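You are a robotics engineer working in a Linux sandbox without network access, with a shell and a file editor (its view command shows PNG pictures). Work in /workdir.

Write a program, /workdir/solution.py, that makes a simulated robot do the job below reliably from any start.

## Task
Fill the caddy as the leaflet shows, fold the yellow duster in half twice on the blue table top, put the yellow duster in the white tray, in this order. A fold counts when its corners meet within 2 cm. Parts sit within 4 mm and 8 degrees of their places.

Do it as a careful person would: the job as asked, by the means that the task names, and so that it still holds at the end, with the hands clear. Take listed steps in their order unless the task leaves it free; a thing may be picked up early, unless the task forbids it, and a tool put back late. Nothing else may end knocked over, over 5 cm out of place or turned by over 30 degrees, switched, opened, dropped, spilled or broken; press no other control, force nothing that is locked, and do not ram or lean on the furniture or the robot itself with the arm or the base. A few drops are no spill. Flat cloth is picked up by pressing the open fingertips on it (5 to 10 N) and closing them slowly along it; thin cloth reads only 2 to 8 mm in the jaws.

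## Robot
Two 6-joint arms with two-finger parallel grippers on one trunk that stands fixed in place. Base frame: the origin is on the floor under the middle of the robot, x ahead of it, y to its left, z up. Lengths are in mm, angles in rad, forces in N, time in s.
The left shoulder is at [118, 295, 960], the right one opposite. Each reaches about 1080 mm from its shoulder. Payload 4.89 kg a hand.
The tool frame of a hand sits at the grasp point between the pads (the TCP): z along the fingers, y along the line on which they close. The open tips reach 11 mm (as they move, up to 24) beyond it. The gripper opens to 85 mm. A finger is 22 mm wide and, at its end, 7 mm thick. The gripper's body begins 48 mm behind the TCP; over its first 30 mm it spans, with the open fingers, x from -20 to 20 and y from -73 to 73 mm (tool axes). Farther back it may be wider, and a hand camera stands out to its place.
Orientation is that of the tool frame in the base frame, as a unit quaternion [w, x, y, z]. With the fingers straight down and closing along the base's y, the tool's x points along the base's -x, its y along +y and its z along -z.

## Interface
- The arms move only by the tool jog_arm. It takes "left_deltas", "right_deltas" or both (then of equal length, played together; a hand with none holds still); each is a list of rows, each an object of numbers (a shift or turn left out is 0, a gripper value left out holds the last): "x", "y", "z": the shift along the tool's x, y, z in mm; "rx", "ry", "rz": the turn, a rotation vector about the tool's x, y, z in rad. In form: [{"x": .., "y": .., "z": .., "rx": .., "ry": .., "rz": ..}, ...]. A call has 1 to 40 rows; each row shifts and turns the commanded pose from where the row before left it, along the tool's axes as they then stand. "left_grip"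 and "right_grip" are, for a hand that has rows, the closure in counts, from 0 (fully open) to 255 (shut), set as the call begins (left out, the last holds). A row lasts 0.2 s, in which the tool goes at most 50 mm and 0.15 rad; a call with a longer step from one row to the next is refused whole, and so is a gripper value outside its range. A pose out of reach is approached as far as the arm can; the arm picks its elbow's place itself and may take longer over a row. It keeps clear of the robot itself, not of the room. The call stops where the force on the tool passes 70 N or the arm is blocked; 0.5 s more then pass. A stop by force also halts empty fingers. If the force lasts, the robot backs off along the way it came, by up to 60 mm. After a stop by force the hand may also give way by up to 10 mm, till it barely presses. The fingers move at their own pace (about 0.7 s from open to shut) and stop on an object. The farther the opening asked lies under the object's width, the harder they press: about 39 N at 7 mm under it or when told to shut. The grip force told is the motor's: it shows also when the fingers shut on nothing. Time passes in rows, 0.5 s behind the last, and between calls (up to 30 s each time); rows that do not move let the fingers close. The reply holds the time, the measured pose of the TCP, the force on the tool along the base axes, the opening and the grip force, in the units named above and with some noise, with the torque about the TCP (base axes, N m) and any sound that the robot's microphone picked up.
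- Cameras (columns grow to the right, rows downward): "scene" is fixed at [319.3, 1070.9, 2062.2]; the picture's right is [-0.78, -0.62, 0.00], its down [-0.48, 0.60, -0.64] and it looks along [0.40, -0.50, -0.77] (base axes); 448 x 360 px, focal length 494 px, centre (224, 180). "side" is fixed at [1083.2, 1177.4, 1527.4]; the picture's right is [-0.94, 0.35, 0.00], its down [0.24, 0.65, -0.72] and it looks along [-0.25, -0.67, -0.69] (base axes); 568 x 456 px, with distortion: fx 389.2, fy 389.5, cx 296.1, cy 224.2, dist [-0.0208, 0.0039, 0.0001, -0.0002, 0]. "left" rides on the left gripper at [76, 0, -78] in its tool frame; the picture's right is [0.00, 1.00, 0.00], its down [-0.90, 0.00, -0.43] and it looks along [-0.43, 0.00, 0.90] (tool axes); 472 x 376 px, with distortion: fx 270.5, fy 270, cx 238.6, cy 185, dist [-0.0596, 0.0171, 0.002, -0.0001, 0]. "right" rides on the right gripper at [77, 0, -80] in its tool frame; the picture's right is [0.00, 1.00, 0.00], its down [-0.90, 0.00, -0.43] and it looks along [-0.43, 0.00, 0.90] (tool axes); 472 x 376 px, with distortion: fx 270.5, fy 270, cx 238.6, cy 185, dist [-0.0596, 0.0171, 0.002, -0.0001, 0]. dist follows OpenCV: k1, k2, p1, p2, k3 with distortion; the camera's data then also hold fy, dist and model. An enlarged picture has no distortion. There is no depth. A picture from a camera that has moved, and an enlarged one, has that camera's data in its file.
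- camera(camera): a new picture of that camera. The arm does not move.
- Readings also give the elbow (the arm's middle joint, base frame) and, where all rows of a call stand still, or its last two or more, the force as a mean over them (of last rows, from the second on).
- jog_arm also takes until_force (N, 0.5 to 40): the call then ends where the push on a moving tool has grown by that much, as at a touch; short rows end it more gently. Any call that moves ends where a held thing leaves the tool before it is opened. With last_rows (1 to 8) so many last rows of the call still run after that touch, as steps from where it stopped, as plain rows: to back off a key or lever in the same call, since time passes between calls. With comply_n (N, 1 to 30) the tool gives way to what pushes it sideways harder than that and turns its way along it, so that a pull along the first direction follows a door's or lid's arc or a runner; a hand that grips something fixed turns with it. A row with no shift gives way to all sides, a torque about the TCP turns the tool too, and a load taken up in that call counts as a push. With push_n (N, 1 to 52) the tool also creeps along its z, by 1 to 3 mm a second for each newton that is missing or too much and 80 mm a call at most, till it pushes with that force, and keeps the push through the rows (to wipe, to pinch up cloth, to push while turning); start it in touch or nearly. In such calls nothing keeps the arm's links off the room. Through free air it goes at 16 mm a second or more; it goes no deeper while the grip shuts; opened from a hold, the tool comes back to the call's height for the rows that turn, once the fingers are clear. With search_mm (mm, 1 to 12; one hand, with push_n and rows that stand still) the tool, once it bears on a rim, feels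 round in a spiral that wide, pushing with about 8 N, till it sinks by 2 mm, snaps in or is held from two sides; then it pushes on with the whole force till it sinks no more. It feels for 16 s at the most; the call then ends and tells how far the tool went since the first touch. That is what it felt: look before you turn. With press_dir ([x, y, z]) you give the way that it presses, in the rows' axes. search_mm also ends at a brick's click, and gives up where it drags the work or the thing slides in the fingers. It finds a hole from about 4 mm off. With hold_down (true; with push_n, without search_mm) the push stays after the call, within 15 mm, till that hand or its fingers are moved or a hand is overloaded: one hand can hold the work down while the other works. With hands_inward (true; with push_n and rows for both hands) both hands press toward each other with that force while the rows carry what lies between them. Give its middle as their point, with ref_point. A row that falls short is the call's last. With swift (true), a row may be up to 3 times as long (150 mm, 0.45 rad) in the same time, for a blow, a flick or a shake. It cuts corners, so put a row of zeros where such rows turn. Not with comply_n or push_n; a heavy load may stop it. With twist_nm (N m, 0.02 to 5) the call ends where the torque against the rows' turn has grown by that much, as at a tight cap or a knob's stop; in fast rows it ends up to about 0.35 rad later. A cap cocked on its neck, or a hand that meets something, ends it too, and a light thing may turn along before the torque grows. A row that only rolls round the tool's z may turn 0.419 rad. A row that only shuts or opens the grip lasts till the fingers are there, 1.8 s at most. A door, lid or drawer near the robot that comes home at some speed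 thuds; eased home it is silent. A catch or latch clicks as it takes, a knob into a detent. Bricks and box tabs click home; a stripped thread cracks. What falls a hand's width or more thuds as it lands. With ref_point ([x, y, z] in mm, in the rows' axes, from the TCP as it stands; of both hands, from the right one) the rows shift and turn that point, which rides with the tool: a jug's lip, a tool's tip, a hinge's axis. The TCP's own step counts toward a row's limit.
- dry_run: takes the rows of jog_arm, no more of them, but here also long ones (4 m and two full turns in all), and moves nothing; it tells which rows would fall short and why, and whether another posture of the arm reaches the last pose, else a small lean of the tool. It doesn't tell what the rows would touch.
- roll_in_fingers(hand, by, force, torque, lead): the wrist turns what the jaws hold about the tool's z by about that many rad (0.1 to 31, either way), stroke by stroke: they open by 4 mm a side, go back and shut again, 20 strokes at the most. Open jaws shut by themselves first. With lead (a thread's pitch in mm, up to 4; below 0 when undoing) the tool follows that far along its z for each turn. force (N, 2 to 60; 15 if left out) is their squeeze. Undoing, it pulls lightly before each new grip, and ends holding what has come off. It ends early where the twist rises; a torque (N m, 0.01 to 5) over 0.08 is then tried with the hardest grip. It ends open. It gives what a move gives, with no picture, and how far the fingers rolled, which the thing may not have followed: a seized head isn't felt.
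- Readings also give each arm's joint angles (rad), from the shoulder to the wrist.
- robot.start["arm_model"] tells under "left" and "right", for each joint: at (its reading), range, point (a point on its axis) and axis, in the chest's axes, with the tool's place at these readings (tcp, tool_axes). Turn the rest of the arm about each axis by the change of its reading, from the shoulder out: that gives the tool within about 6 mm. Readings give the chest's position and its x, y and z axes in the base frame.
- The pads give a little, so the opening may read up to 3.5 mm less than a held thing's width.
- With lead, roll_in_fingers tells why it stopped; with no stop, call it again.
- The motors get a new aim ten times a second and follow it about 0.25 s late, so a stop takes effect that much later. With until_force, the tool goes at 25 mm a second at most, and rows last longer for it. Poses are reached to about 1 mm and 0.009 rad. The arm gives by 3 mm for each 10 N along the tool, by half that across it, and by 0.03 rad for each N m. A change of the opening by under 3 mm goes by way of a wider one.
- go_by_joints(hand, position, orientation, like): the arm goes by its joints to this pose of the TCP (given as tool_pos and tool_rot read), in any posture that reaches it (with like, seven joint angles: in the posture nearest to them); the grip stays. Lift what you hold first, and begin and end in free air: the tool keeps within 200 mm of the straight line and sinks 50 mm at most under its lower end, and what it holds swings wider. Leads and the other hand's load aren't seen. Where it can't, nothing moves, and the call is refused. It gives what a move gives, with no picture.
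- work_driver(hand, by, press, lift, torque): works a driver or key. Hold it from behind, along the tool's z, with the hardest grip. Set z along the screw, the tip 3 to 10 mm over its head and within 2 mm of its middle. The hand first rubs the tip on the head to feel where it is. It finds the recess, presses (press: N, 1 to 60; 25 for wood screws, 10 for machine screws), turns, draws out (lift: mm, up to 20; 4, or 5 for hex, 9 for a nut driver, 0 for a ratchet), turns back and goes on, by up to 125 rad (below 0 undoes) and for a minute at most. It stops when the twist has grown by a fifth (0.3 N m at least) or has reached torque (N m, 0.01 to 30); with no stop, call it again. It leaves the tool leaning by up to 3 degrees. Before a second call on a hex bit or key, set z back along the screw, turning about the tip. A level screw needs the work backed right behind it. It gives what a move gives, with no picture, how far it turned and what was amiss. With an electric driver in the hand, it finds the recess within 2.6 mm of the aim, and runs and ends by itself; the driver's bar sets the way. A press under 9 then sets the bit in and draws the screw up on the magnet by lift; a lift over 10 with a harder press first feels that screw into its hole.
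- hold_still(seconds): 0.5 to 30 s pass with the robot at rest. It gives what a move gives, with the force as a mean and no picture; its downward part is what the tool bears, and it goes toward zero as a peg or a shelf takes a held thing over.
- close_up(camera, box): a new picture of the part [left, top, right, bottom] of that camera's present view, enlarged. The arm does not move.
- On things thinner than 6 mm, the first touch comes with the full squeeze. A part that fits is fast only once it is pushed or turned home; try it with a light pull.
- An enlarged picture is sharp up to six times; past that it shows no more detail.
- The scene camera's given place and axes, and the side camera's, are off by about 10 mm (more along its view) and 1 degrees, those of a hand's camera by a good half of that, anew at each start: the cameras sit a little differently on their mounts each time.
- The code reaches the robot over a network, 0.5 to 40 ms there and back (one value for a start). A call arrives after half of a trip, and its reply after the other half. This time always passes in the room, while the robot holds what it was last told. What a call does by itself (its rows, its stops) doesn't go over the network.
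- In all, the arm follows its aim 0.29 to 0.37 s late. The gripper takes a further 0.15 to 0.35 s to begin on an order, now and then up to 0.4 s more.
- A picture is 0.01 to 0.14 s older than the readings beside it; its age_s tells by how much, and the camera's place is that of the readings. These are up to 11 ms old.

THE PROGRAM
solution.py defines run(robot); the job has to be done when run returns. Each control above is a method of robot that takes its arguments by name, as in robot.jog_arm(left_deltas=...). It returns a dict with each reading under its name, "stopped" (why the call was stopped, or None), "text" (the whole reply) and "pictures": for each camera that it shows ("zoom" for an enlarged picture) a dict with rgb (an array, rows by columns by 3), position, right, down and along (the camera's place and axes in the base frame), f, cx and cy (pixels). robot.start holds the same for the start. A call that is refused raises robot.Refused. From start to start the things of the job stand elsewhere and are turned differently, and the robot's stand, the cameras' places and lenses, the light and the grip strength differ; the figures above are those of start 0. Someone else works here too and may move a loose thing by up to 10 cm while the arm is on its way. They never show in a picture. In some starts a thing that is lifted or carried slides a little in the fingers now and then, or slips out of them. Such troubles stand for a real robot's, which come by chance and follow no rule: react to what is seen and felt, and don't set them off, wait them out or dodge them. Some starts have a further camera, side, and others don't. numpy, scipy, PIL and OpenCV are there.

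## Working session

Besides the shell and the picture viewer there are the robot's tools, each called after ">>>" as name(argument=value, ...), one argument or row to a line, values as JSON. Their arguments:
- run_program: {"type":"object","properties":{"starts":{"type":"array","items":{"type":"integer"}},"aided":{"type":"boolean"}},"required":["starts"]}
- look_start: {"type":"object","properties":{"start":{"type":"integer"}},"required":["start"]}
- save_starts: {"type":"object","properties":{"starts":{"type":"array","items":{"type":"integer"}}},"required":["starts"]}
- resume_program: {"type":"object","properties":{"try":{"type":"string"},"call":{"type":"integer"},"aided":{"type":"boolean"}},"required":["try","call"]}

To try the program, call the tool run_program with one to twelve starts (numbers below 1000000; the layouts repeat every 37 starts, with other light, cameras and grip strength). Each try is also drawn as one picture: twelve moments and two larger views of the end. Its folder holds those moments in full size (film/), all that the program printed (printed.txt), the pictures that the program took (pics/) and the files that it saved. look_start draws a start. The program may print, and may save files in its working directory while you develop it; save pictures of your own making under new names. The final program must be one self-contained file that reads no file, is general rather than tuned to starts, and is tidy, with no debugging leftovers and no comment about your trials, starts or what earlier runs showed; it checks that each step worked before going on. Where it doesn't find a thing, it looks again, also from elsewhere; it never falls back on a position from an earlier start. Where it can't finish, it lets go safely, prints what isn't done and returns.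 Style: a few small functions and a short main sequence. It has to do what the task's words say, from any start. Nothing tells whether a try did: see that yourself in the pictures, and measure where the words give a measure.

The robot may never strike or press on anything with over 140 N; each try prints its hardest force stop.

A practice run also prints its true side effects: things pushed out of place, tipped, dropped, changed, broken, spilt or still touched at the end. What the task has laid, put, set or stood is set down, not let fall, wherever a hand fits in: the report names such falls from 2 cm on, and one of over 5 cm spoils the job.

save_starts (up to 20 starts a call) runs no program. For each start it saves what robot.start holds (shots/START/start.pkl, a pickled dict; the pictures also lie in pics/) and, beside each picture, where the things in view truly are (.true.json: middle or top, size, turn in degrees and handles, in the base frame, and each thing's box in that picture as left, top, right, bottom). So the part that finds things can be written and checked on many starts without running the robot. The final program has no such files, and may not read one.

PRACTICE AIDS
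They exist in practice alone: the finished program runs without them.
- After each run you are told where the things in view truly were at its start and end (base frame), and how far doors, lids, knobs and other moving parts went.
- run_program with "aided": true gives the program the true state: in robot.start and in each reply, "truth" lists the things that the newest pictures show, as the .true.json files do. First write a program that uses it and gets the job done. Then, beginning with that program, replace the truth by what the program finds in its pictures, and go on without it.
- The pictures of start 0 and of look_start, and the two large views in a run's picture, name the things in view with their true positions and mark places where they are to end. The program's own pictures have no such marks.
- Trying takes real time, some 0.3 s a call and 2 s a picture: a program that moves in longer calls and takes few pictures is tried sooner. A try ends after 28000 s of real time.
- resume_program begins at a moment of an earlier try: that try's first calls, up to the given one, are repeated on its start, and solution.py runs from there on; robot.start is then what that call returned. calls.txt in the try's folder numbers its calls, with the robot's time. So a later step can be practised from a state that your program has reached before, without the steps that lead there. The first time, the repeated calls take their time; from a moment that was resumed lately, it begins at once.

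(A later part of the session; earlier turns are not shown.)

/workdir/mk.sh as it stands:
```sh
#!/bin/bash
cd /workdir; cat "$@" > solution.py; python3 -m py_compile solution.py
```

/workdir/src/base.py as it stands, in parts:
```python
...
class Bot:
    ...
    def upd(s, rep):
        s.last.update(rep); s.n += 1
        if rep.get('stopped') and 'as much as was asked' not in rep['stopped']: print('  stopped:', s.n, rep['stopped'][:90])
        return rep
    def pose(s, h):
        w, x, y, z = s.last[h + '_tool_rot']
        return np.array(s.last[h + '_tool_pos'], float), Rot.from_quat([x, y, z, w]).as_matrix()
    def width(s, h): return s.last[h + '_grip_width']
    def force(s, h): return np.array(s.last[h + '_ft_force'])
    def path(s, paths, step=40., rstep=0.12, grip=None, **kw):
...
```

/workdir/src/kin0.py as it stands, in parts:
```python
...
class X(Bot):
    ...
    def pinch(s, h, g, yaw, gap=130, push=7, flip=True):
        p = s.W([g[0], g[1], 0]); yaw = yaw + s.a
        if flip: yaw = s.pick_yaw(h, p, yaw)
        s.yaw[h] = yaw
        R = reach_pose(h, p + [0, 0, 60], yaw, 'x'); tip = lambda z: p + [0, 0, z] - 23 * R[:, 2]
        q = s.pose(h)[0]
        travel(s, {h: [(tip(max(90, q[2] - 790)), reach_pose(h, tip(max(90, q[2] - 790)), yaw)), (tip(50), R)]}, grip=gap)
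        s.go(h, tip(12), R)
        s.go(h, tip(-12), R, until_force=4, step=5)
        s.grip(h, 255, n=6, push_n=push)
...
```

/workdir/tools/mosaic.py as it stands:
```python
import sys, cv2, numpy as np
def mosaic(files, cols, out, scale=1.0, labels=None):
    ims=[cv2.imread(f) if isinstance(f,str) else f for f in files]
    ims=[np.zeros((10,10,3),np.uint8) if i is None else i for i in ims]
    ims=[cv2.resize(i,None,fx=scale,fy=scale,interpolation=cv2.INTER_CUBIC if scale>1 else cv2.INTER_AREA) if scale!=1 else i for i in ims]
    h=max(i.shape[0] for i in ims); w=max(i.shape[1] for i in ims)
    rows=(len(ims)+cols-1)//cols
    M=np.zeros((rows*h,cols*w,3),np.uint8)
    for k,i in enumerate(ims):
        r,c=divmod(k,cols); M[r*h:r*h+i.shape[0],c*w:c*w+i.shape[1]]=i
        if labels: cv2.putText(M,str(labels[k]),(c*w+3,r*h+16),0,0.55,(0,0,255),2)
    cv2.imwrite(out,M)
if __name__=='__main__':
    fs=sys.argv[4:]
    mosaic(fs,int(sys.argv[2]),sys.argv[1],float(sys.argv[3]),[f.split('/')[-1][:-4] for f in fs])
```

View /workdir/view/a.png

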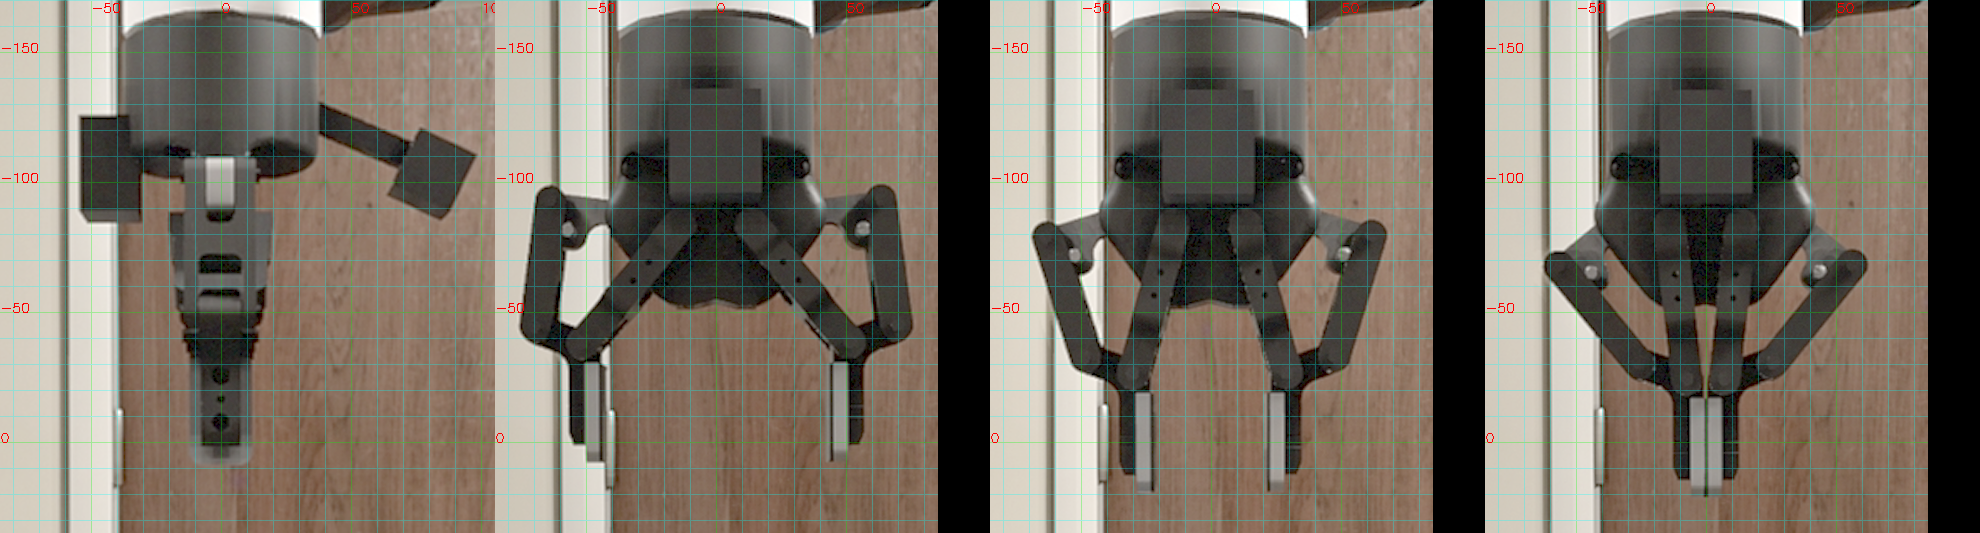

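View /workdir/view/b.png

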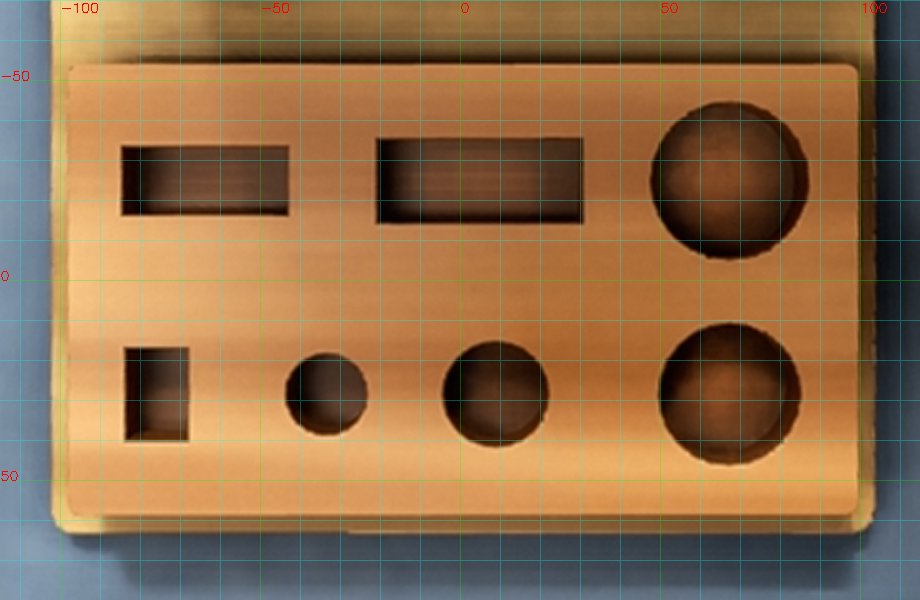

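```bash
cd /workdir
cat > src/10_geom.py <<'E'
"""Fill the track care caddy, fold the yellow duster twice and lay it in the white tray.

Lengths are in mm. A pose is a 4 x 4 matrix; most helpers also take stacks of poses.
"""
import itertools

import cv2
import numpy as np
from scipy import ndimage
from scipy.spatial.transform import Rotation

X, Y, Z = np.eye(3)


class Trouble(Exception):
    """A step did not work out."""


# ---------------------------------------------------------------- geometry

def norm(v):
    return np.linalg.norm(v, axis=-1)


def unit(v):
    return np.asarray(v, float) / np.maximum(norm(v), 1e-9)[..., None]


def dot(a, b):
    return np.sum(a * b, axis=-1)


def pose(shift=(0, 0, 0), turn=(0, 0, 0)):
    """The pose with this position and this rotation vector."""
    shift, turn = np.broadcast_arrays(np.asarray(shift, float), np.asarray(turn, float))
    T = np.zeros(shift.shape[:-1] + (4, 4))
    T[..., :3, :3] = Rotation.from_rotvec(turn.reshape(-1, 3).copy()).as_matrix().reshape(shift.shape + (3,))
    T[..., :3, 3], T[..., 3, 3] = shift, 1
    return T


def frame(origin, x, z):
    """The pose at origin with this z axis, and its x axis as near to x as can be."""
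    origin, x, z = np.broadcast_arrays(origin, x, unit(z))
    y = unit(np.cross(z, x))
    T = pose(origin)
    T[..., :3, :3] = np.stack([np.cross(y, z), y, z], axis=-1)
    return T


def at(T):
    return T[..., :3, 3]


def axis(T, k):
    return T[..., :3, k]


def carry(T, points):
    """Points (n x 3) given in T, expressed in T's parent frame."""
    return np.asarray(points, float) @ np.swapaxes(T[..., :3, :3], -1, -2) + at(T)[..., None, :]


def local(T, points):
    """Points given in T's parent frame, expressed in T."""
    return (points - at(T)) @ T[:3, :3]


def shifted(T, by):
    return pose(by) @ T


def step_between(A, B):
    """Shift and rotation vector that take pose A to pose B, in A's axes."""
    D = np.linalg.inv(A) @ B
    return np.r_[at(D), Rotation.from_matrix(D[:3, :3]).as_rotvec()]


def heading(angle):
    return np.stack([np.cos(angle), np.sin(angle), 0 * angle], axis=-1)


def bearing(v):
    return np.arctan2(v[..., 1], v[..., 0])


def level(v):
    return unit(v * [1, 1, 0])


def grid(*ranges):
    """All combinations of the ranges' values, one per row."""
    return np.stack(np.meshgrid(*ranges, indexing="ij"), axis=-1).reshape(-1, len(ranges)).astype(float)


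E
cat > src/20_arm.py <<'E'
# ---------------------------------------------------------------- arms

UPPER_ARM, FOREARM, WRIST_OFFSET, WRIST_LINK, TOOL_LENGTH = 425, 392, 134, 100, 242
REACH = 803
MOST_ROLL = 2.95
FULLY_OPEN = 85


class Arm:
    """One arm: its latest readings, its kinematics and its hand camera."""

    def __init__(self, robot, name, readings):
        self.robot, self.name, self.readings = robot, name, readings
        self.side = 1 if name == "left" else -1
        self.shoulder = np.array(robot.start["arm_model"][name]["point"][0]) + robot.start["chest position"]
        self.mount_error = np.eye(4)

    @property
    def pose(self):
        return pose(self.readings[self.name + "_tool_pos"],
                    Rotation.from_quat(np.roll(self.readings[self.name + "_tool_rot"], -1)).as_rotvec())

    @property
    def opening(self):
        return self.readings[self.name + "_grip_width"]

    @property
    def force(self):
        return np.array(self.readings[self.name + "_ft_force"])

    def wrist(self, tcp, z):
        """Normal of the arm's plane, direction of the last wrist link, and that link's inner end."""
        centre = tcp - TOOL_LENGTH * z - self.shoulder
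        swing = bearing(centre) + self.side * np.arcsin(np.minimum(1, WRIST_OFFSET / norm(centre[..., :2])))
        normal = heading(swing + np.pi / 2)
        link = unit(np.cross(z, normal))
        return normal, link, centre - WRIST_LINK * link + self.side * WRIST_OFFSET * normal

    def roll(self, T):
        _, link, _ = self.wrist(at(T), axis(T, 2))
        return np.arctan2(dot(axis(T, 2), np.cross(link, axis(T, 0))), -dot(link, axis(T, 0)))

    def rolled(self, tcp, z, roll):
        """The tool pose with this position, finger direction and angle of the last joint."""
        _, link, _ = self.wrist(tcp, z)
        return frame(tcp, np.sin(roll)[..., None] * np.cross(z, link) - np.cos(roll)[..., None] * link, z)

    def reaches(self, T):
        normal, _, inner = self.wrist(at(T), axis(T, 2))
        outward = dot(inner, np.cross(normal, Z))
        return (norm(inner) < REACH) & (outward > 120) & (np.abs(self.roll(T)) < MOST_ROLL)

    def links(self, T):
        """Centres of balls of about 50 mm radius that fill the wrist and the forearm."""
        normal, link, inner = self.wrist(at(T), axis(T, 2))
        span = np.minimum(norm(inner), UPPER_ARM + FOREARM - 1)[..., None]
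        ahead = (UPPER_ARM ** 2 - FOREARM ** 2 + span ** 2) / (2 * span)
        elbow = ahead * unit(inner) + np.sqrt(UPPER_ARM ** 2 - ahead ** 2) * np.cross(unit(inner), normal)
        joint = inner - self.side * WRIST_OFFSET * normal
        balls = [joint + s * link for s in (0, 50, 100)] + [inner + self.side * s * normal for s in (-80, -35, 15)]
        balls += [inner + t * (elbow - inner) for t in np.linspace(0.12, 1, 8)]
        return np.stack(balls, axis=-2) + self.shoulder

    def between(self, A, B, count):
        """Poses from A to B on a straight line, with the last joint turning evenly within its range."""
        t = np.arange(1, count + 1) / count
        blend = lambda a, b: a + np.multiply.outer(t, b - a)
        return self.rolled(blend(at(A), at(B)), unit(blend(axis(A, 2), axis(B, 2))), blend(self.roll(A), self.roll(B)))

    def rows_needed(self, A, B, speed):
        turn = abs(self.roll(B) - self.roll(A)) + norm(axis(B, 2) - axis(A, 2))
        return int(max(norm(at(B) - at(A)) / (0.2 * speed), turn / 0.11)) + 1

    def go(self, *path, **options):
        return move({self: path}, **options)

    def settle_at(self, T, **options):
        """Go to T and trim away what is left of the error."""
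        for _ in range(4):
            self.go(T, **options)
            error = step_between(self.pose, T)
            if norm(error[:3]) < 0.35 and norm(error[3:]) < 0.004:
                break

    def grip(self, opening, **options):
        jog({self: [np.zeros(6)] * options.pop("rows", 1)}, opening=opening, **options)


def jog(rows, opening=None, **options):
    """Play rows of steps on one or both arms. True if the call ended at a touch that was asked for."""
    first = next(iter(rows))
    for start in range(0, len(rows[first]), 40):
        call = dict(options)
        for arm, steps in rows.items():
            call[arm.name + "_deltas"] = [dict(zip(("x", "y", "z", "rx", "ry", "rz"), map(float, step)))
                                          for step in steps[start:start + 40]]
            if opening is not None and start == 0:
                call[arm.name + "_grip"] = int(np.clip(255 - 3 * opening, 0, 255))
        try:
            first.readings.update(first.robot.jog_arm(**call))
        except first.robot.Refused as refusal:
            raise Trouble(f"a move was refused: {refusal}")
        stop = first.readings["stopped"]
        if stop and "as much as was asked" not in stop:
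            raise Trouble(f"a move {stop}")
        if stop:
            return True
    return False


def move(paths, speed=200, **options):
    """Take one or both arms through equally many poses, in step with each other."""
    trail = {arm: [arm.pose] for arm in paths}
    for goals in zip(*paths.values()):
        count = max(arm.rows_needed(trail[arm][-1], goal, speed) for arm, goal in zip(paths, goals))
        for arm, goal in zip(paths, goals):
            trail[arm] += list(arm.between(trail[arm][-1], goal, count))
    steps = {arm: np.array([step_between(A, B) for A, B in zip(poses, poses[1:])]) for arm, poses in trail.items()}
    splits = np.max([norm(s[:, 3:]) // 0.145 for s in steps.values()], axis=0).astype(int) + 1
    rows = {arm: list(np.repeat(s / splits[:, None], splits, axis=0)) for arm, s in steps.items()}
    if "until_force" not in options:
        rows = {arm: r + [np.zeros(6)] for arm, r in rows.items()}
    return jog(rows, **options)


E
cat > src/30_view.py <<'E'
# ---------------------------------------------------------------- pictures

CAMERA_AT = np.array([76.5, 0, -79])
CLEAR_SIGHT = unit([-0.23, 0, 1])


class View:
    """A picture without distortion, with the pose of its camera."""

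    def __init__(self, picture, arm=None):
        rgb, self.f, self.centre = picture["rgb"], picture["f"], np.array([picture["cx"], picture["cy"]])
        if "dist" in picture:
            lens = lambda fy: np.array([[self.f, 0, self.centre[0]], [0, fy, self.centre[1]], [0, 0, 1]])
            rgb = cv2.undistort(rgb, lens(picture["fy"]), np.array(picture["dist"], float), None, lens(self.f))
        self.rgb = rgb.astype(np.float32)
        self.size = np.array(rgb.shape[1::-1])
        self.told = frame(np.array(picture["position"]), np.array(picture["right"]), np.array(picture["along"]))
        self.arm = arm
        self.tool, self.opening = (arm.pose, arm.opening) if arm else (None, None)

    @property
    def camera(self):
        return self.told @ self.arm.mount_error if self.arm else self.told

    def project(self, points):
        p = local(self.camera, points)
        return self.centre + self.f * p[..., :2] / np.maximum(p[..., 2:], 1e-3)

    def on_plane(self, pixels, height):
        """Where the pixels' rays meet the level plane at this height."""
        rays = np.insert((pixels - self.centre) / self.f, 2, 1, axis=-1) @ self.camera[:3, :3].T
        return at(self.camera) + rays * (height - at(self.camera)[2]) / rays[..., 2:]

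    def pixel_size(self, point):
        return norm(point - at(self.camera)) / self.f


def sample(image, pixels):
    """The image's values at fractional pixels; zero outside of it."""
    flat = np.clip(pixels, -9, 9999).reshape(-1, 2).astype(np.float32)
    padded = np.resize(flat, (len(flat) // 1024 + 1, 1024, 2))
    values = cv2.remap(image, padded, None, cv2.INTER_LINEAR)
    return values.reshape((-1,) + image.shape[2:])[:len(flat)].reshape(pixels.shape[:-1] + image.shape[2:])


def snap(arm, target=None, width=None):
    """A picture from the hand camera; with a target, enlarged to about this width round it."""
    if target is None:
        return View(arm.robot.camera(camera=arm.name)["pictures"][arm.name], arm)
    lens = arm.robot.start["pictures"][arm.name]
    camera = arm.pose @ arm.camera_in_tool @ arm.mount_error
    p, size = local(camera, target), np.array(lens["rgb"].shape[1::-1])
    middle = np.array([lens["cx"], lens["cy"]]) + lens["f"] * p[:2] / p[2]
    half = size * np.clip(lens["f"] * width / p[2] / size[1], 1 / 6, 1) / 2
    middle = np.clip(middle, half, size - half)
    box = np.clip(np.r_[middle - half, middle + half], 0, np.r_[size, size])
    return View(arm.robot.close_up(camera=arm.name, box=box.tolist())["pictures"]["zoom"], arm)


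def sight_pose(eye, target, yaw):
    """The tool pose that has the camera at eye and the target clear of the fingers in its picture."""
    upright = frame(np.zeros(3), -heading(np.float64(yaw)), -Z)
    now, wanted = upright[:3, :3] @ CLEAR_SIGHT, unit(target - eye)
    swing = unit(np.cross(now, wanted)) * np.arccos(np.clip(now @ wanted, -1, 1))
    return pose(eye, swing) @ upright @ pose(-CAMERA_AT)


E
python3 - <<'E'
s=open('/workdir/src/20_arm.py').read()
s=s.replace("""        self.mount_error = np.eye(4)
""","""        self.lens = lens = robot.start["pictures"][name]
        self.camera_in_tool = np.linalg.inv(self.pose) @ frame(lens["position"], lens["right"], lens["along"])
        self.mount_error = np.eye(4)
""")
open('/workdir/src/20_arm.py','w').write(s)
s=open('/workdir/src/30_view.py').read()
s=s.replace('lens = arm.robot.start["pictures"][arm.name]','lens = arm.lens')
open('/workdir/src/30_view.py','w').write(s)
E
cat > exp.py <<'E'
import pickle
def run(robot):
    rd=dict(robot.start); L,R=Arm(robot,'left',rd),Arm(robot,'right',rd)
    T={t['name']:t for t in rd['truth']}; t=T['blue table top']; a=np.radians(t['yaw']+90); TF=pose(t['top'],a*Z)
    W=lambda *p: carry(TF,[p])[0]
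    M,H=(L,R) if abs(a)<.1 else (R,L)
    H.go(frame(np.array([440,450*H.side,1100.]),-X,-Z))
    out=[]
    class Tap:
        Refused=robot.Refused; start=robot.start
        def jog_arm(s,**k): return robot.jog_arm(**k)
        def keep(s,r):
            p=dict(next(iter(r['pictures'].values()))); p['rgb']=cv2.imencode('.png',p['rgb'])[1]
            out.append((s.tag,p,M.pose,M.opening))
            for t in r.get('truth') or []: T[t['name']]=t
            return r
        def camera(s,**k): return s.keep(robot.camera(**k))
        def close_up(s,**k): return s.keep(robot.close_up(**k))
    tap=M.robot=Tap()
    def look(tag,target,off,dyaw=0,width=None):
        eye=target+TF[:3,:3]@np.array(off,float)
        for k in range(40):
            yaw=bearing(target-M.shoulder)+dyaw if dyaw else a
            P=sight_pose(eye,target,yaw)
            if M.reaches(P): break
            eye=eye+15*level(M.shoulder-eye)
        M.go(P,speed=240); tap.tag=tag; snap(M,target if width else None,width)
    look('over',W(-80,-250,0),(-150,40,470)); look('over',W(-80,250,0),(-150,0,470))
    c=W(-32,270,31)
    for off,dy in (((-10,0,290),0),((-30,-110,270),1.3),((-30,110,270),-1.3),((-150,0,250),0)):
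        look('cal',c,off,dy,190)
    for x,y,ox in ((-130,430,-10),(-130,270,-10),(-130,110,-10),(-130,-50,-10),(-200,-30,-110),(-200,130,-110),(-200,290,-110),(-200,450,-110)):
        look('survey',W(x,y,0),(ox,0,320))
    for n in ['cleaner bottle','oil bottle','graphite tube','wheel gauge','grease pot','abrasive block','wheel brush']:
        if n not in T: continue
        for off in ((-90,70,230),(10,-70,240)):
            look(n,np.array(T[n]['centre']),off,0,110 if T[n]['size'][2]>50 else 80)
    pickle.dump(dict(out=out,truth=T,arm=M.name,start={k:v for k,v in robot.start.items() if k!='pictures'},lens={k:v for k,v in M.lens.items()}),open('data.pkl','wb'))
E
./mk.sh src/[0-9]*.py exp.py
```

```text
(no output)
```

>>> run_program(
  starts=[37,42,43,45,49,54,60,69,70,58,46,63],
  aided=true,
)

```text
start 37: the program ran to its end; ended at 83 s after 57 calls; force stops 0; side effects: none; picture: runs/013_start37/film.png
truly, at the start (base frame, mm): cleaner bottle middle [780.0, 542.0, 788.0], turned -90.0 degrees; oil bottle middle [880.0, 246.0, 779.0], turned -74.0 degrees; graphite tube middle [780.0, 475.0, 794.0], turned -90.0 degrees; wheel gauge middle [716.0, 219.0, 757.0], turned 149.0 degrees; grease pot middle [739.0, 411.0, 766.0], turned -6.0 degrees; abrasive block middle [634.0, 414.0, 750.0], turned -63.0 degrees; wheel brush middle [688.0, 327.0, 748.0], turned -131.0 degrees; yellow duster middle [770.0, 147.0, 759.0], its own corners [[815.0, 170.0, 741.0], [859.0, 103.0, 763.0], [701.0, 148.0, 741.0], [686.0, 237.0, 753.0]], 24% lying open; blue table top top [930.0, 200.0, 740.0], turned -90.0 degrees; white tray inside top [827.0, -183.0, 744.0], turned -120.0 degrees; small parts board middle [815.0, 470.0, 744.0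], turned -90.0 degrees
truly, at the end (base frame, mm): cleaner bottle middle [780.0, 542.0, 788.0], turned -90.0 degrees; oil bottle middle [880.0, 246.0, 779.0], turned -74.0 degrees; graphite tube middle [780.0, 475.0, 794.0], turned -90.0 degrees; wheel gauge middle [716.0, 219.0, 757.0], turned 149.0 degrees; grease pot middle [739.0, 411.0, 766.0], turned -6.0 degrees; abrasive block middle [634.0, 414.0, 750.0], turned -63.0 degrees; wheel brush middle [688.0, 327.0, 748.0], turned -131.0 degrees; yellow duster middle [770.0, 147.0, 759.0], its own corners [[815.0, 170.0, 741.0], [859.0, 103.0, 763.0], [701.0, 148.0, 741.0], [686.0, 237.0, 753.0]], 24% lying open; blue table top top [930.0, 200.0, 740.0], turned -90.0 degrees; white tray inside top [827.0, -183.0, 744.0], turned -120.0 degrees; small parts board middle [815.0, 470.0, 744.0], turned -90.0 degrees; track care caddy middle [898.0, 470.0, 760.0], turned -90.0 degrees; green t-shirt middle [1099.0, 170.0, 775.0], its own corners (two of the hem, then the upper outer ends) [[1018.0, 175.0, 742.0], [1094.0, 193.0, 741.0], [1115.0, 72.0, 741.0], [1038.0, 243.0, 743.0]], the middle of its top edge [1191.0, 117.0, 742.0], 18% lying open; caddy leaflet middle [1105.0, 525.0, 873.0], turned -94.0 degrees

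start 42: the program ran to its end; ended at 82 s after 57 calls; force stops 0; side effects: none; picture: runs/013_start42/film.png
truly, at the start (base frame, mm): cleaner bottle middle [899.0, -133.0, 788.0], turned -135.0 degrees; oil bottle middle [770.0, -319.0, 779.0], turned -168.0 degrees; graphite tube middle [852.0, -180.0, 794.0], turned -135.0 degrees; wheel gauge middle [763.0, -426.0, 757.0], turned -2.0 degrees; grease pot middle [620.0, -262.0, 757.0], turned 90.0 degrees; abrasive block middle [725.0, -234.0, 762.0], turned 65.0 degrees; wheel brush middle [801.0, -190.0, 767.0], turned -162.0 degrees; yellow duster middle [614.0, -409.0, 758.0], its own corners [[661.0, -421.0, 741.0], [646.0, -499.0, 763.0], [553.0, -353.0, 741.0], [628.0, -297.0, 741.0]], 23% lying open; blue table top top [764.0, -481.0, 740.0], turned -135.0 degrees; white tray inside top [372.0, -671.0, 744.0], turned -110.0 degrees; white tray middle [372.0, -671.0, 751.0], turned -110.0 degrees
truly, at the end (base frame, mm): cleaner bottle middle [899.0, -133.0, 788.0], turned -135.0 degrees; oil bottle middle [770.0, -319.0, 779.0], turned -168.0 degrees; graphite tube middle [852.0, -180.0, 794.0], turned -135.0 degrees; wheel gauge middle [763.0, -426.0, 757.0], turned -2.0 degrees; grease pot middle [620.0, -262.0, 757.0], turned 90.0 degrees; abrasive block middle [725.0, -234.0, 762.0], turned 65.0 degrees; wheel brush middle [801.0, -190.0, 767.0], turned -162.0 degrees; yellow duster middle [614.0, -409.0, 758.0], its own corners [[661.0, -421.0, 741.0], [646.0, -499.0, 763.0], [553.0, -353.0, 741.0], [628.0, -297.0, 741.0]], 23% lying open; blue table top top [764.0, -481.0, 740.0], turned -135.0 degrees; white tray inside top [372.0, -671.0, 744.0], turned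 -110.0 degrees; small parts board middle [873.0, -208.0, 744.0], turned -135.0 degrees; track care caddy middle [932.0, -267.0, 760.0], turned -135.0 degrees; caddy leaflet middle [1127.0, -371.0, 873.0], turned -132.0 degrees; green t-shirt middle [862.0, -621.0, 775.0], its own corners (two of the hem, then the upper outer ends) [[808.0, -561.0, 742.0], [875.0, -602.0, 741.0], [804.0, -702.0, 741.0], [871.0, -527.0, 743.0]], the middle of its top edge [890.0, -723.0, 742.0], 18% lying open

start 43: the program ran to its end; ended at 77 s after 57 calls; force stops 0; side effects: none; picture: runs/013_start43/film.png
truly, at the start (base frame, mm): cleaner bottle middle [900.0, -203.0, 788.0], turned -135.0 degrees; oil bottle middle [791.0, -444.0, 779.0], turned 134.0 degrees; graphite tube middle [852.0, -251.0, 794.0], turned -135.0 degrees; wheel gauge middle [679.0, -229.0, 751.0], turned -119.0 degrees; grease pot middle [821.0, -313.0, 766.0], turned 53.0 degrees; abrasive block middle [791.0, -185.0, 765.0], turned -135.0 degrees; wheel brush middle [755.0, -232.0, 767.0], turned 135.0 degrees; yellow duster middle [614.0, -480.0, 758.0], its own corners [[661.0, -491.0, 741.0], [646.0, -570.0, 763.0], [553.0, -424.0, 741.0], [628.0, -368.0, 741.0]], 23% lying open; blue table top top [764.0, -551.0, 740.0], turned -135.0 degrees; white tray inside top [416.0, -746.0, 744.0], turned -168.0 degrees; white tray middle [416.0, -746.0, 751.0], turned -168.0 degrees; model shunter middle [633.0, 654.0, 794.0], turned -45.0 degrees
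truly, at the end (base frame, mm): cleaner bottle middle [900.0, -203.0, 788.0], turned -135.0 degrees; oil bottle middle [791.0, -444.0, 779.0], turned 134.0 degrees; graphite tube middle [852.0, -251.0, 794.0], turned -135.0 degrees; wheel gauge middle [679.0, -229.0, 751.0], turned -119.0 degrees; grease pot middle [821.0, -313.0, 766.0], turned 53.0 degrees; abrasive block middle [791.0, -185.0, 765.0], turned -135.0 degrees; wheel brush middle [755.0, -232.0, 767.0], turned 135.0 degrees; yellow duster middle [614.0, -480.0, 758.0], its own corners [[661.0, -491.0, 741.0], [646.0, -570.0, 763.0], [553.0, -424.0, 741.0], [628.0, -368.0, 741.0]], 23% lying open; blue table top top [764.0, -551.0, 740.0], turned -135.0 degrees; white tray inside top [416.0, -746.0, 744.0], turned -168.0 degrees; small parts board middle [873.0, -279.0, 744.0], turned -135.0 degrees; track care caddy middle [932.0, -338.0, 760.0], turned -135.0 degrees; caddy leaflet middle [1097.0, -441.0, 873.0], turned -138.0 degrees; model shunter middle [633.0, 654.0, 794.0], turned -45.0 degrees; green t-shirt middle [862.0, -692.0, 775.0], its own corners (two of the hem, then the upper outer ends) [[808.0, -632.0, 742.0], [875.0, -672.0, 741.0], [804.0, -773.0, 741.0], [871.0, -597.0, 743.0]], the middle of its top edge [890.0, -794.0, 742.0], 18% lying open

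start 45: the program ran to its end; ended at 80 s after 57 calls; force stops 0; side effects: none; picture: runs/013_start45/film.png
truly, at the start (base frame, mm): cleaner bottle middle [899.0, -133.0, 788.0], turned -135.0 degrees; oil bottle middle [827.0, -384.0, 779.0], turned 130.0 degrees; graphite tube middle [852.0, -180.0, 794.0], turned -135.0 degrees; wheel gauge middle [577.0, -255.0, 757.0], turned -150.0 degrees; grease pot middle [712.0, -391.0, 757.0], turned -42.0 degrees; abrasive block middle [750.0, -108.0, 763.0], turned -177.0 degrees; wheel brush middle [818.0, -215.0, 767.0], turned -162.0 degrees; yellow duster middle [611.0, -410.0, 758.0], its own corners [[662.0, -420.0, 741.0], [643.0, -501.0, 763.0], [553.0, -350.0, 741.0], [636.0, -301.0, 741.0]], 23% lying open; blue table top top [764.0, -481.0, 740.0], turned -135.0 degrees; white tray inside top [431.0, -729.0, 744.0], turned -159.0 degrees
truly, at the end (base frame, mm): cleaner bottle middle [899.0, -133.0, 788.0], turned -135.0 degrees; oil bottle middle [827.0, -384.0, 779.0], turned 130.0 degrees; graphite tube middle [852.0, -180.0, 794.0], turned -135.0 degrees; wheel gauge middle [577.0, -255.0, 757.0], turned -150.0 degrees; grease pot middle [712.0, -391.0, 757.0], turned -42.0 degrees; abrasive block middle [750.0, -108.0, 763.0], turned -177.0 degrees; wheel brush middle [818.0, -215.0, 767.0], turned -162.0 degrees; yellow duster middle [611.0, -410.0, 758.0], its own corners [[662.0, -420.0, 741.0], [643.0, -501.0, 763.0], [553.0, -350.0, 741.0], [636.0, -301.0, 741.0]], 23% lying open; blue table top top [764.0, -481.0, 740.0], turned -135.0 degrees; white tray inside top [431.0, -729.0, 744.0], turned -159.0 degrees; track care caddy middle [932.0, -267.0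, 760.0], turned -135.0 degrees; small parts board middle [873.0, -208.0, 744.0], turned -135.0 degrees; caddy leaflet middle [1136.0, -327.0, 873.0], turned -136.0 degrees; green t-shirt middle [862.0, -621.0, 775.0], its own corners (two of the hem, then the upper outer ends) [[808.0, -561.0, 742.0], [875.0, -602.0, 741.0], [804.0, -702.0, 741.0], [871.0, -527.0, 743.0]], the middle of its top edge [890.0, -723.0, 742.0], 18% lying open

start 49: the program ran to its end; ended at 84 s after 57 calls; force stops 0; side effects: none; picture: runs/013_start49/film.png
truly, at the start (base frame, mm): cleaner bottle middle [829.0, -203.0, 788.0], turned -135.0 degrees; oil bottle middle [613.0, -336.0, 779.0], turned -123.0 degrees; graphite tube middle [781.0, -251.0, 794.0], turned -135.0 degrees; wheel gauge middle [709.0, -254.0, 766.0], turned 164.0 degrees; grease pot middle [671.0, -184.0, 763.0], turned -140.0 degrees; abrasive block middle [685.0, -370.0, 750.0], turned 168.0 degrees; wheel brush middle [541.0, -330.0, 758.0], turned 31.0 degrees; yellow duster middle [543.0, -480.0, 758.0], its own corners [[591.0, -491.0, 741.0], [575.0, -570.0, 763.0], [483.0, -424.0, 741.0], [557.0, -368.0, 741.0]], 23% lying open; blue table top top [693.0, -551.0, 740.0], turned -135.0 degrees; white tray inside top [419.0, -744.0, 744.0], turned -127.0 degrees; white tray middle [419.0, -744.0, 751.0], turned -127.0 degrees; small parts board middle [803.0, -279.0, 744.0], turned -135.0 degrees
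truly, at the end (base frame, mm): cleaner bottle middle [829.0, -203.0, 788.0], turned -135.0 degrees; oil bottle middle [613.0, -336.0, 779.0], turned -123.0 degrees; graphite tube middle [781.0, -251.0, 794.0], turned -135.0 degrees; wheel gauge middle [709.0, -254.0, 766.0], turned 164.0 degrees; grease pot middle [671.0, -184.0, 763.0], turned -140.0 degrees; abrasive block middle [685.0, -370.0, 750.0], turned 168.0 degrees; wheel brush middle [541.0, -330.0, 758.0], turned 31.0 degrees; yellow duster middle [543.0, -480.0, 758.0], its own corners [[591.0, -491.0, 741.0], [575.0, -570.0, 763.0], [483.0, -424.0, 741.0], [557.0, -368.0, 741.0]], 23% lying open; blue table top top [693.0, -551.0, 740.0], turned -135.0 degrees; small parts board middle [803.0, -279.0, 744.0], turned -135.0 degrees; track care caddy middle [861.0, -338.0, 760.0], turned -135.0 degrees; green t-shirt middle [791.0, -692.0, 775.0], its own corners (two of the hem, then the upper outer ends) [[738.0, -632.0, 742.0], [804.0, -672.0, 741.0], [734.0, -773.0, 741.0], [800.0, -597.0, 743.0]], the middle of its top edge [820.0, -794.0, 742.0], 18% lying open; white tray middle [419.0, -744.0, 751.0], turned -127.0 degrees

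start 54: the program ran to its end; ended at 80 s after 57 calls; force stops 0; side effects: none; picture: runs/013_start54/film.png
truly, at the start (base frame, mm): cleaner bottle middle [726.0, -237.0, 788.0], turned -160.0 degrees; oil bottle middle [655.0, -151.0, 752.0], turned 45.0 degrees; graphite tube middle [817.0, -215.0, 794.0], turned -135.0 degrees; wheel gauge middle [822.0, -261.0, 766.0], turned 83.0 degrees; grease pot middle [761.0, -304.0, 766.0], turned 12.0 degrees; abrasive block middle [614.0, -270.0, 756.0], turned 98.0 degrees; wheel brush middle [725.0, -129.0, 764.0], turned 136.0 degrees; yellow duster middle [579.0, -444.0, 758.0], its own corners [[626.0, -456.0, 741.0], [610.0, -535.0, 763.0], [518.0, -388.0, 741.0], [592.0, -332.0, 741.0]], 23% lying open; blue table top top [729.0, -516.0, 740.0], turned -135.0 degrees; white tray inside top [361.0, -677.0, 744.0], turned -129.0 degrees; white tray middle [361.0, -677.0, 751.0], turned -129.0 degrees; small parts board middle [838.0, -244.0, 744.0], turned -135.0 degrees
truly, at the end (base frame, mm): cleaner bottle middle [726.0, -237.0, 788.0], turned -160.0 degrees; oil bottle middle [655.0, -151.0, 752.0], turned 45.0 degrees; graphite tube middle [817.0, -215.0, 794.0], turned -135.0 degrees; wheel gauge middle [822.0, -261.0, 766.0], turned 83.0 degrees; grease pot middle [761.0, -304.0, 766.0], turned 12.0 degrees; abrasive block middle [614.0, -270.0, 756.0], turned 98.0 degrees; wheel brush middle [725.0, -129.0, 764.0], turned 136.0 degrees; yellow duster middle [579.0, -444.0, 758.0], its own corners [[626.0, -456.0, 741.0], [610.0, -535.0, 763.0], [518.0, -388.0, 741.0], [592.0, -332.0, 741.0]], 23% lying open; blue table top top [729.0, -516.0, 740.0], turned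 -135.0 degrees; white tray inside top [361.0, -677.0, 744.0], turned -129.0 degrees; small parts board middle [838.0, -244.0, 744.0], turned -135.0 degrees; track care caddy middle [897.0, -302.0, 760.0], turned -135.0 degrees; caddy leaflet middle [1077.0, -414.0, 873.0], turned -139.0 degrees

start 60: the program ran to its end; ended at 82 s after 57 calls; force stops 0; side effects: none; picture: runs/013_start60/film.png
truly, at the start (base frame, mm): cleaner bottle middle [713.0, 291.0, 757.0], turned 0.0 degrees; oil bottle middle [706.0, 423.0, 788.0], turned 147.0 degrees; graphite tube middle [780.0, 475.0, 794.0], turned -90.0 degrees; wheel gauge middle [635.0, 405.0, 747.0], turned 14.0 degrees; grease pot middle [842.0, 261.0, 757.0], turned 68.0 degrees; abrasive block middle [654.0, 205.0, 756.0], turned -127.0 degrees; wheel brush middle [654.0, 472.0, 764.0], turned -162.0 degrees; yellow duster middle [773.0, 145.0, 758.0], its own corners [[815.0, 170.0, 741.0], [860.0, 103.0, 763.0], [691.0, 141.0, 741.0], [704.0, 234.0, 741.0]], 23% lying open; blue table top top [930.0, 200.0, 740.0], turned -90.0 degrees; white tray inside top [821.0, -151.0, 744.0], turned -112.0 degrees; small parts board middle [815.0, 470.0, 744.0], turned -90.0 degrees; track rubber middle [390.0, 820.0, 760.0], turned 15.0 degrees; white tray middle [821.0, -151.0, 751.0], turned -112.0 degrees
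truly, at the end (base frame, mm): cleaner bottle middle [713.0, 291.0, 757.0], turned 0.0 degrees; oil bottle middle [706.0, 423.0, 788.0], turned 147.0 degrees; graphite tube middle [780.0, 475.0, 794.0], turned -90.0 degrees; wheel gauge middle [635.0, 405.0, 747.0], turned 14.0 degrees; grease pot middle [842.0, 261.0, 757.0], turned 68.0 degrees; abrasive block middle [654.0, 205.0, 756.0], turned -127.0 degrees; wheel brush middle [654.0, 472.0, 764.0], turned -162.0 degrees; yellow duster middle [773.0, 145.0, 758.0], its own corners [[815.0, 170.0, 741.0], [860.0, 103.0, 763.0], [691.0, 141.0, 741.0], [704.0, 234.0, 741.0]], 23% lying open; blue table top top [930.0, 200.0, 740.0], turned -90.0 degrees; white tray inside top [821.0, -151.0, 744.0], turned -112.0 degrees; small parts board middle [815.0, 470.0, 744.0], turned -90.0 degrees; track care caddy middle [898.0, 470.0, 760.0], turned -90.0 degrees; caddy leaflet middle [1097.0, 534.0, 873.0], turned -95.0 degrees

start 69: the program ran to its end; ended at 81 s after 57 calls; force stops 0; side effects: none; picture: runs/013_start69/film.png
truly, at the start (base frame, mm): cleaner bottle middle [730.0, 492.0, 788.0], turned -90.0 degrees; oil bottle middle [684.0, 354.0, 788.0], turned 98.0 degrees; graphite tube middle [730.0, 425.0, 794.0], turned -90.0 degrees; wheel gauge middle [586.0, 488.0, 757.0], turned 51.0 degrees; grease pot middle [765.0, 154.0, 757.0], turned -54.0 degrees; abrasive block middle [604.0, 343.0, 762.0], turned 174.0 degrees; wheel brush middle [593.0, 255.0, 758.0], turned -16.0 degrees; yellow duster middle [723.0, 88.0, 758.0], its own corners [[777.0, 120.0, 741.0], [810.0, 37.0, 752.0], [667.0, 101.0, 741.0], [656.0, 195.0, 741.0]], 23% lying open; blue table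 top top [880.0, 150.0, 740.0], turned -90.0 degrees; white tray inside top [752.0, -198.0, 744.0], turned -125.0 degrees; white tray middle [752.0, -198.0, 751.0], turned -125.0 degrees; small parts board middle [765.0, 420.0, 744.0], turned -90.0 degrees; track care caddy middle [848.0, 420.0, 760.0], turned -90.0 degrees
truly, at the end (base frame, mm): cleaner bottle middle [730.0, 492.0, 788.0], turned -90.0 degrees; oil bottle middle [684.0, 354.0, 788.0], turned 98.0 degrees; graphite tube middle [730.0, 425.0, 794.0], turned -90.0 degrees; wheel gauge middle [586.0, 488.0, 757.0], turned 51.0 degrees; grease pot middle [765.0, 154.0, 757.0], turned -54.0 degrees; abrasive block middle [604.0, 343.0, 762.0], turned 174.0 degrees; wheel brush middle [593.0, 255.0, 758.0], turned -16.0 degrees; yellow duster middle [723.0, 88.0, 758.0], its own corners [[777.0, 120.0, 741.0], [810.0, 37.0, 752.0], [667.0, 101.0, 741.0], [656.0, 195.0, 741.0]], 23% lying open; blue table top top [880.0, 150.0, 740.0], turned -90.0 degrees; white tray inside top [752.0, -198.0, 744.0], turned -125.0 degrees; small parts board middle [765.0, 420.0, 744.0], turned -90.0 degrees; track care caddy middle [848.0, 420.0, 760.0], turned -90.0 degrees; green t-shirt middle [1049.0, 120.0, 775.0], its own corners (two of the hem, then the upper outer ends) [[968.0, 125.0, 742.0], [1044.0, 143.0, 741.0], [1065.0, 22.0, 741.0], [988.0, 193.0, 743.0]], the middle of its top edge [1141.0, 67.0, 742.0], 18% lying open

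start 70: the program ran to its end; ended at 84 s after 57 calls; force stops 0; side effects: none; picture: runs/013_start70/film.png
truly, at the start (base frame, mm): cleaner bottle middle [730.0, 492.0, 788.0], turned -90.0 degrees; oil bottle middle [643.0, 270.0, 752.0], turned -165.0 degrees; graphite tube middle [730.0, 425.0, 794.0], turned -90.0 degrees; wheel gauge middle [735.0, 157.0, 757.0], turned -163.0 degrees; grease pot middle [693.0, 293.0, 761.0], turned -49.0 degrees; abrasive block middle [628.0, 405.0, 765.0], turned 171.0 degrees; wheel brush middle [623.0, 222.0, 758.0], turned -99.0 degrees; yellow duster middle [722.0, 93.0, 759.0], its own corners [[764.0, 127.0, 741.0], [811.0, 53.0, 763.0], [641.0, 92.0, 741.0], [630.0, 172.0, 741.0]], 24% lying open; blue table top top [880.0, 150.0, 740.0], turned -90.0 degrees; white tray inside top [805.0, -266.0, 744.0], turned -116.0 degrees; small parts board middle [765.0, 420.0, 744.0], turned -90.0 degrees; track care caddy middle [848.0, 420.0, 760.0], turned -90.0 degrees; white tray middle [805.0, -266.0, 751.0], turned -116.0 degrees
truly, at the end (base frame, mm): cleaner bottle middle [730.0, 492.0, 788.0], turned -90.0 degrees; oil bottle middle [643.0, 270.0, 752.0], turned -165.0 degrees; graphite tube middle [730.0, 425.0, 794.0], turned -90.0 degrees; wheel gauge middle [735.0, 157.0, 757.0], turned -163.0 degrees; grease pot middle [693.0, 293.0, 761.0], turned -49.0 degrees; abrasive block middle [628.0, 405.0, 765.0], turned 171.0 degrees; wheel brush middle [623.0, 222.0, 758.0], turned -99.0 degrees; yellow duster middle [722.0, 93.0, 759.0], its own corners [[764.0, 127.0, 741.0], [811.0, 53.0, 763.0], [641.0, 92.0, 741.0], [630.0, 172.0, 741.0]], 24% lying open; blue table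 top top [880.0, 150.0, 740.0], turned -90.0 degrees; white tray inside top [805.0, -266.0, 744.0], turned -116.0 degrees; small parts board middle [765.0, 420.0, 744.0], turned -90.0 degrees; track care caddy middle [848.0, 420.0, 760.0], turned -90.0 degrees; green t-shirt middle [1049.0, 120.0, 775.0], its own corners (two of the hem, then the upper outer ends) [[968.0, 125.0, 742.0], [1044.0, 143.0, 741.0], [1065.0, 22.0, 741.0], [988.0, 193.0, 743.0]], the middle of its top edge [1141.0, 67.0, 742.0], 18% lying open

start 58: the program ran to its end; ended at 81 s after 57 calls; force stops 0; side effects: none; picture: runs/013_start58/film.png
truly, at the start (base frame, mm): cleaner bottle middle [640.0, 485.0, 779.0], turned -105.0 degrees; oil bottle middle [715.0, 492.0, 788.0], turned -145.0 degrees; graphite tube middle [780.0, 525.0, 794.0], turned -90.0 degrees; wheel gauge middle [675.0, 304.0, 757.0], turned -138.0 degrees; grease pot middle [780.0, 452.0, 766.0], turned -90.0 degrees; abrasive block middle [882.0, 359.0, 756.0], turned 154.0 degrees; wheel brush middle [742.0, 309.0, 748.0], turned -179.0 degrees; yellow duster middle [772.0, 194.0, 758.0], its own corners [[815.0, 220.0, 741.0], [859.0, 153.0, 763.0], [697.0, 196.0, 741.0], [688.0, 276.0, 741.0]], 23% lying open; blue table top top [930.0, 250.0, 740.0], turned -90.0 degrees; white tray inside top [872.0, -165.0, 744.0], turned -126.0 degrees; small parts board middle [815.0, 520.0, 744.0], turned -90.0 degrees; white tray middle [872.0, -165.0, 751.0], turned -126.0 degrees
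truly, at the end (base frame, mm): cleaner bottle middle [640.0, 485.0, 779.0], turned -105.0 degrees; oil bottle middle [715.0, 492.0, 788.0], turned -145.0 degrees; graphite tube middle [780.0, 525.0, 794.0], turned -90.0 degrees; wheel gauge middle [675.0, 304.0, 757.0], turned -138.0 degrees; grease pot middle [780.0, 452.0, 766.0], turned -90.0 degrees; abrasive block middle [882.0, 359.0, 756.0], turned 154.0 degrees; wheel brush middle [742.0, 309.0, 748.0], turned -179.0 degrees; yellow duster middle [772.0, 194.0, 758.0], its own corners [[815.0, 220.0, 741.0], [859.0, 153.0, 763.0], [697.0, 196.0, 741.0], [688.0, 276.0, 741.0]], 23% lying open; blue table top top [930.0, 250.0, 740.0], turned -90.0 degrees; white tray inside top [872.0, -165.0, 744.0], turned -126.0 degrees; small parts board middle [815.0, 520.0, 744.0], turned -90.0 degrees; track care caddy middle [898.0, 520.0, 760.0], turned -90.0 degrees; green t-shirt middle [1099.0, 220.0, 775.0], its own corners (two of the hem, then the upper outer ends) [[1018.0, 225.0, 742.0], [1094.0, 243.0, 741.0], [1115.0, 122.0, 741.0], [1038.0, 293.0, 743.0]], the middle of its top edge [1191.0, 167.0, 742.0], 18% lying open; caddy leaflet middle [1101.0, 580.0, 873.0], turned -95.0 degrees

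start 46: the program ran to its end; ended at 84 s after 57 calls; force stops 0; side effects: none; picture: runs/013_start46/film.png
truly, at the start (base frame, mm): cleaner bottle middle [829.0, -203.0, 788.0], turned -135.0 degrees; oil bottle middle [634.0, -322.0, 752.0], turned 128.0 degrees; graphite tube middle [781.0, -251.0, 794.0], turned -135.0 degrees; wheel gauge middle [782.0, -58.0, 757.0], turned -10.0 degrees; grease pot middle [541.0, -328.0, 757.0], turned -76.0 degrees; abrasive block middle [657.0, -374.0, 756.0], turned 62.0 degrees; wheel brush middle [717.0, -240.0, 767.0], turned 105.0 degrees; yellow duster middle [543.0, -480.0, 758.0], its own corners [[591.0, -491.0, 741.0], [575.0, -570.0, 763.0], [483.0, -424.0, 741.0], [557.0, -368.0, 741.0]], 23% lying open; blue table top top [693.0, -551.0, 740.0], turned -135.0 degrees; white tray inside top [364.0, -770.0, 744.0], turned -143.0 degrees; white tray middle [364.0, -770.0, 751.0], turned -143.0 degrees; model shunter middle [562.0, 654.0, 794.0], turned -45.0 degrees; open wagon middle [693.0, 524.0, 785.0], turned -45.0 degrees
truly, at the end (base frame, mm): cleaner bottle middle [829.0, -203.0, 788.0], turned -135.0 degrees; oil bottle middle [634.0, -322.0, 752.0], turned 128.0 degrees; graphite tube middle [781.0, -251.0, 794.0], turned -135.0 degrees; wheel gauge middle [782.0, -58.0, 757.0], turned -10.0 degrees; grease pot middle [541.0, -328.0, 757.0], turned -76.0 degrees; abrasive block middle [657.0, -374.0, 756.0], turned 62.0 degrees; wheel brush middle [717.0, -240.0, 767.0], turned 105.0 degrees; yellow duster middle [543.0, -480.0, 758.0], its own corners [[591.0, -491.0, 741.0], [575.0, -570.0, 763.0], [483.0, -424.0, 741.0], [557.0, -368.0, 741.0]], 23% lying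 open; blue table top top [693.0, -551.0, 740.0], turned -135.0 degrees; white tray inside top [364.0, -770.0, 744.0], turned -143.0 degrees; small parts board middle [803.0, -279.0, 744.0], turned -135.0 degrees; track care caddy middle [861.0, -338.0, 760.0], turned -135.0 degrees; caddy leaflet middle [1039.0, -470.0, 873.0], turned -136.0 degrees; model shunter middle [562.0, 654.0, 794.0], turned -45.0 degrees; green t-shirt middle [791.0, -692.0, 775.0], its own corners (two of the hem, then the upper outer ends) [[738.0, -632.0, 742.0], [804.0, -672.0, 741.0], [734.0, -773.0, 741.0], [800.0, -597.0, 743.0]], the middle of its top edge [820.0, -794.0, 742.0], 18% lying open; open wagon middle [693.0, 524.0, 785.0], turned -45.0 degrees

start 63: the program ran to its end; ended at 85 s after 57 calls; force stops 0; side effects: none; picture: runs/013_start63/film.png
truly, at the start (base frame, mm): cleaner bottle middle [723.0, 381.0, 788.0], turned -98.0 degrees; oil bottle middle [713.0, 276.0, 779.0], turned 117.0 degrees; graphite tube middle [780.0, 475.0, 794.0], turned -90.0 degrees; wheel gauge middle [700.0, 550.0, 766.0], turned -90.0 degrees; grease pot middle [780.0, 402.0, 766.0], turned -90.0 degrees; abrasive block middle [632.0, 389.0, 750.0], turned 98.0 degrees; wheel brush middle [668.0, 296.0, 758.0], turned -74.0 degrees; yellow duster middle [773.0, 145.0, 758.0], its own corners [[815.0, 170.0, 741.0], [860.0, 103.0, 763.0], [691.0, 141.0, 741.0], [704.0, 234.0, 741.0]], 23% lying open; blue table top top [930.0, 200.0, 740.0], turned -90.0 degrees; white tray inside top [799.0, -146.0, 744.0], turned -61.0 degrees; white tray middle [799.0, -146.0, 751.0], turned -61.0 degrees
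truly, at the end (base frame, mm): cleaner bottle middle [723.0, 381.0, 788.0], turned -98.0 degrees; oil bottle middle [713.0, 276.0, 779.0], turned 117.0 degrees; graphite tube middle [780.0, 475.0, 794.0], turned -90.0 degrees; wheel gauge middle [700.0, 550.0, 766.0], turned -90.0 degrees; grease pot middle [780.0, 402.0, 766.0], turned -90.0 degrees; abrasive block middle [632.0, 389.0, 750.0], turned 98.0 degrees; wheel brush middle [668.0, 296.0, 758.0], turned -74.0 degrees; yellow duster middle [773.0, 145.0, 758.0], its own corners [[815.0, 170.0, 741.0], [860.0, 103.0, 763.0], [691.0, 141.0, 741.0], [704.0, 234.0, 741.0]], 23% lying open; blue table top top [930.0, 200.0, 740.0], turned -90.0 degrees; white tray inside top [799.0, -146.0, 744.0], turned -61.0 degrees; small parts board middle [815.0, 470.0, 744.0], turned -90.0 degrees; track care caddy middle [898.0, 470.0, 760.0], turned -90.0 degrees; green t-shirt middle [1099.0, 170.0, 775.0], its own corners (two of the hem, then the upper outer ends) [[1018.0, 175.0, 742.0], [1094.0, 193.0, 741.0], [1115.0, 72.0, 741.0], [1038.0, 243.0, 743.0]], the middle of its top edge [1191.0, 117.0, 742.0], 18% lying open; white tray middle [799.0, -146.0, 751.0], turned -61.0 degrees; caddy leaflet middle [1101.0, 507.0, 873.0], turned -85.0 degrees
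```

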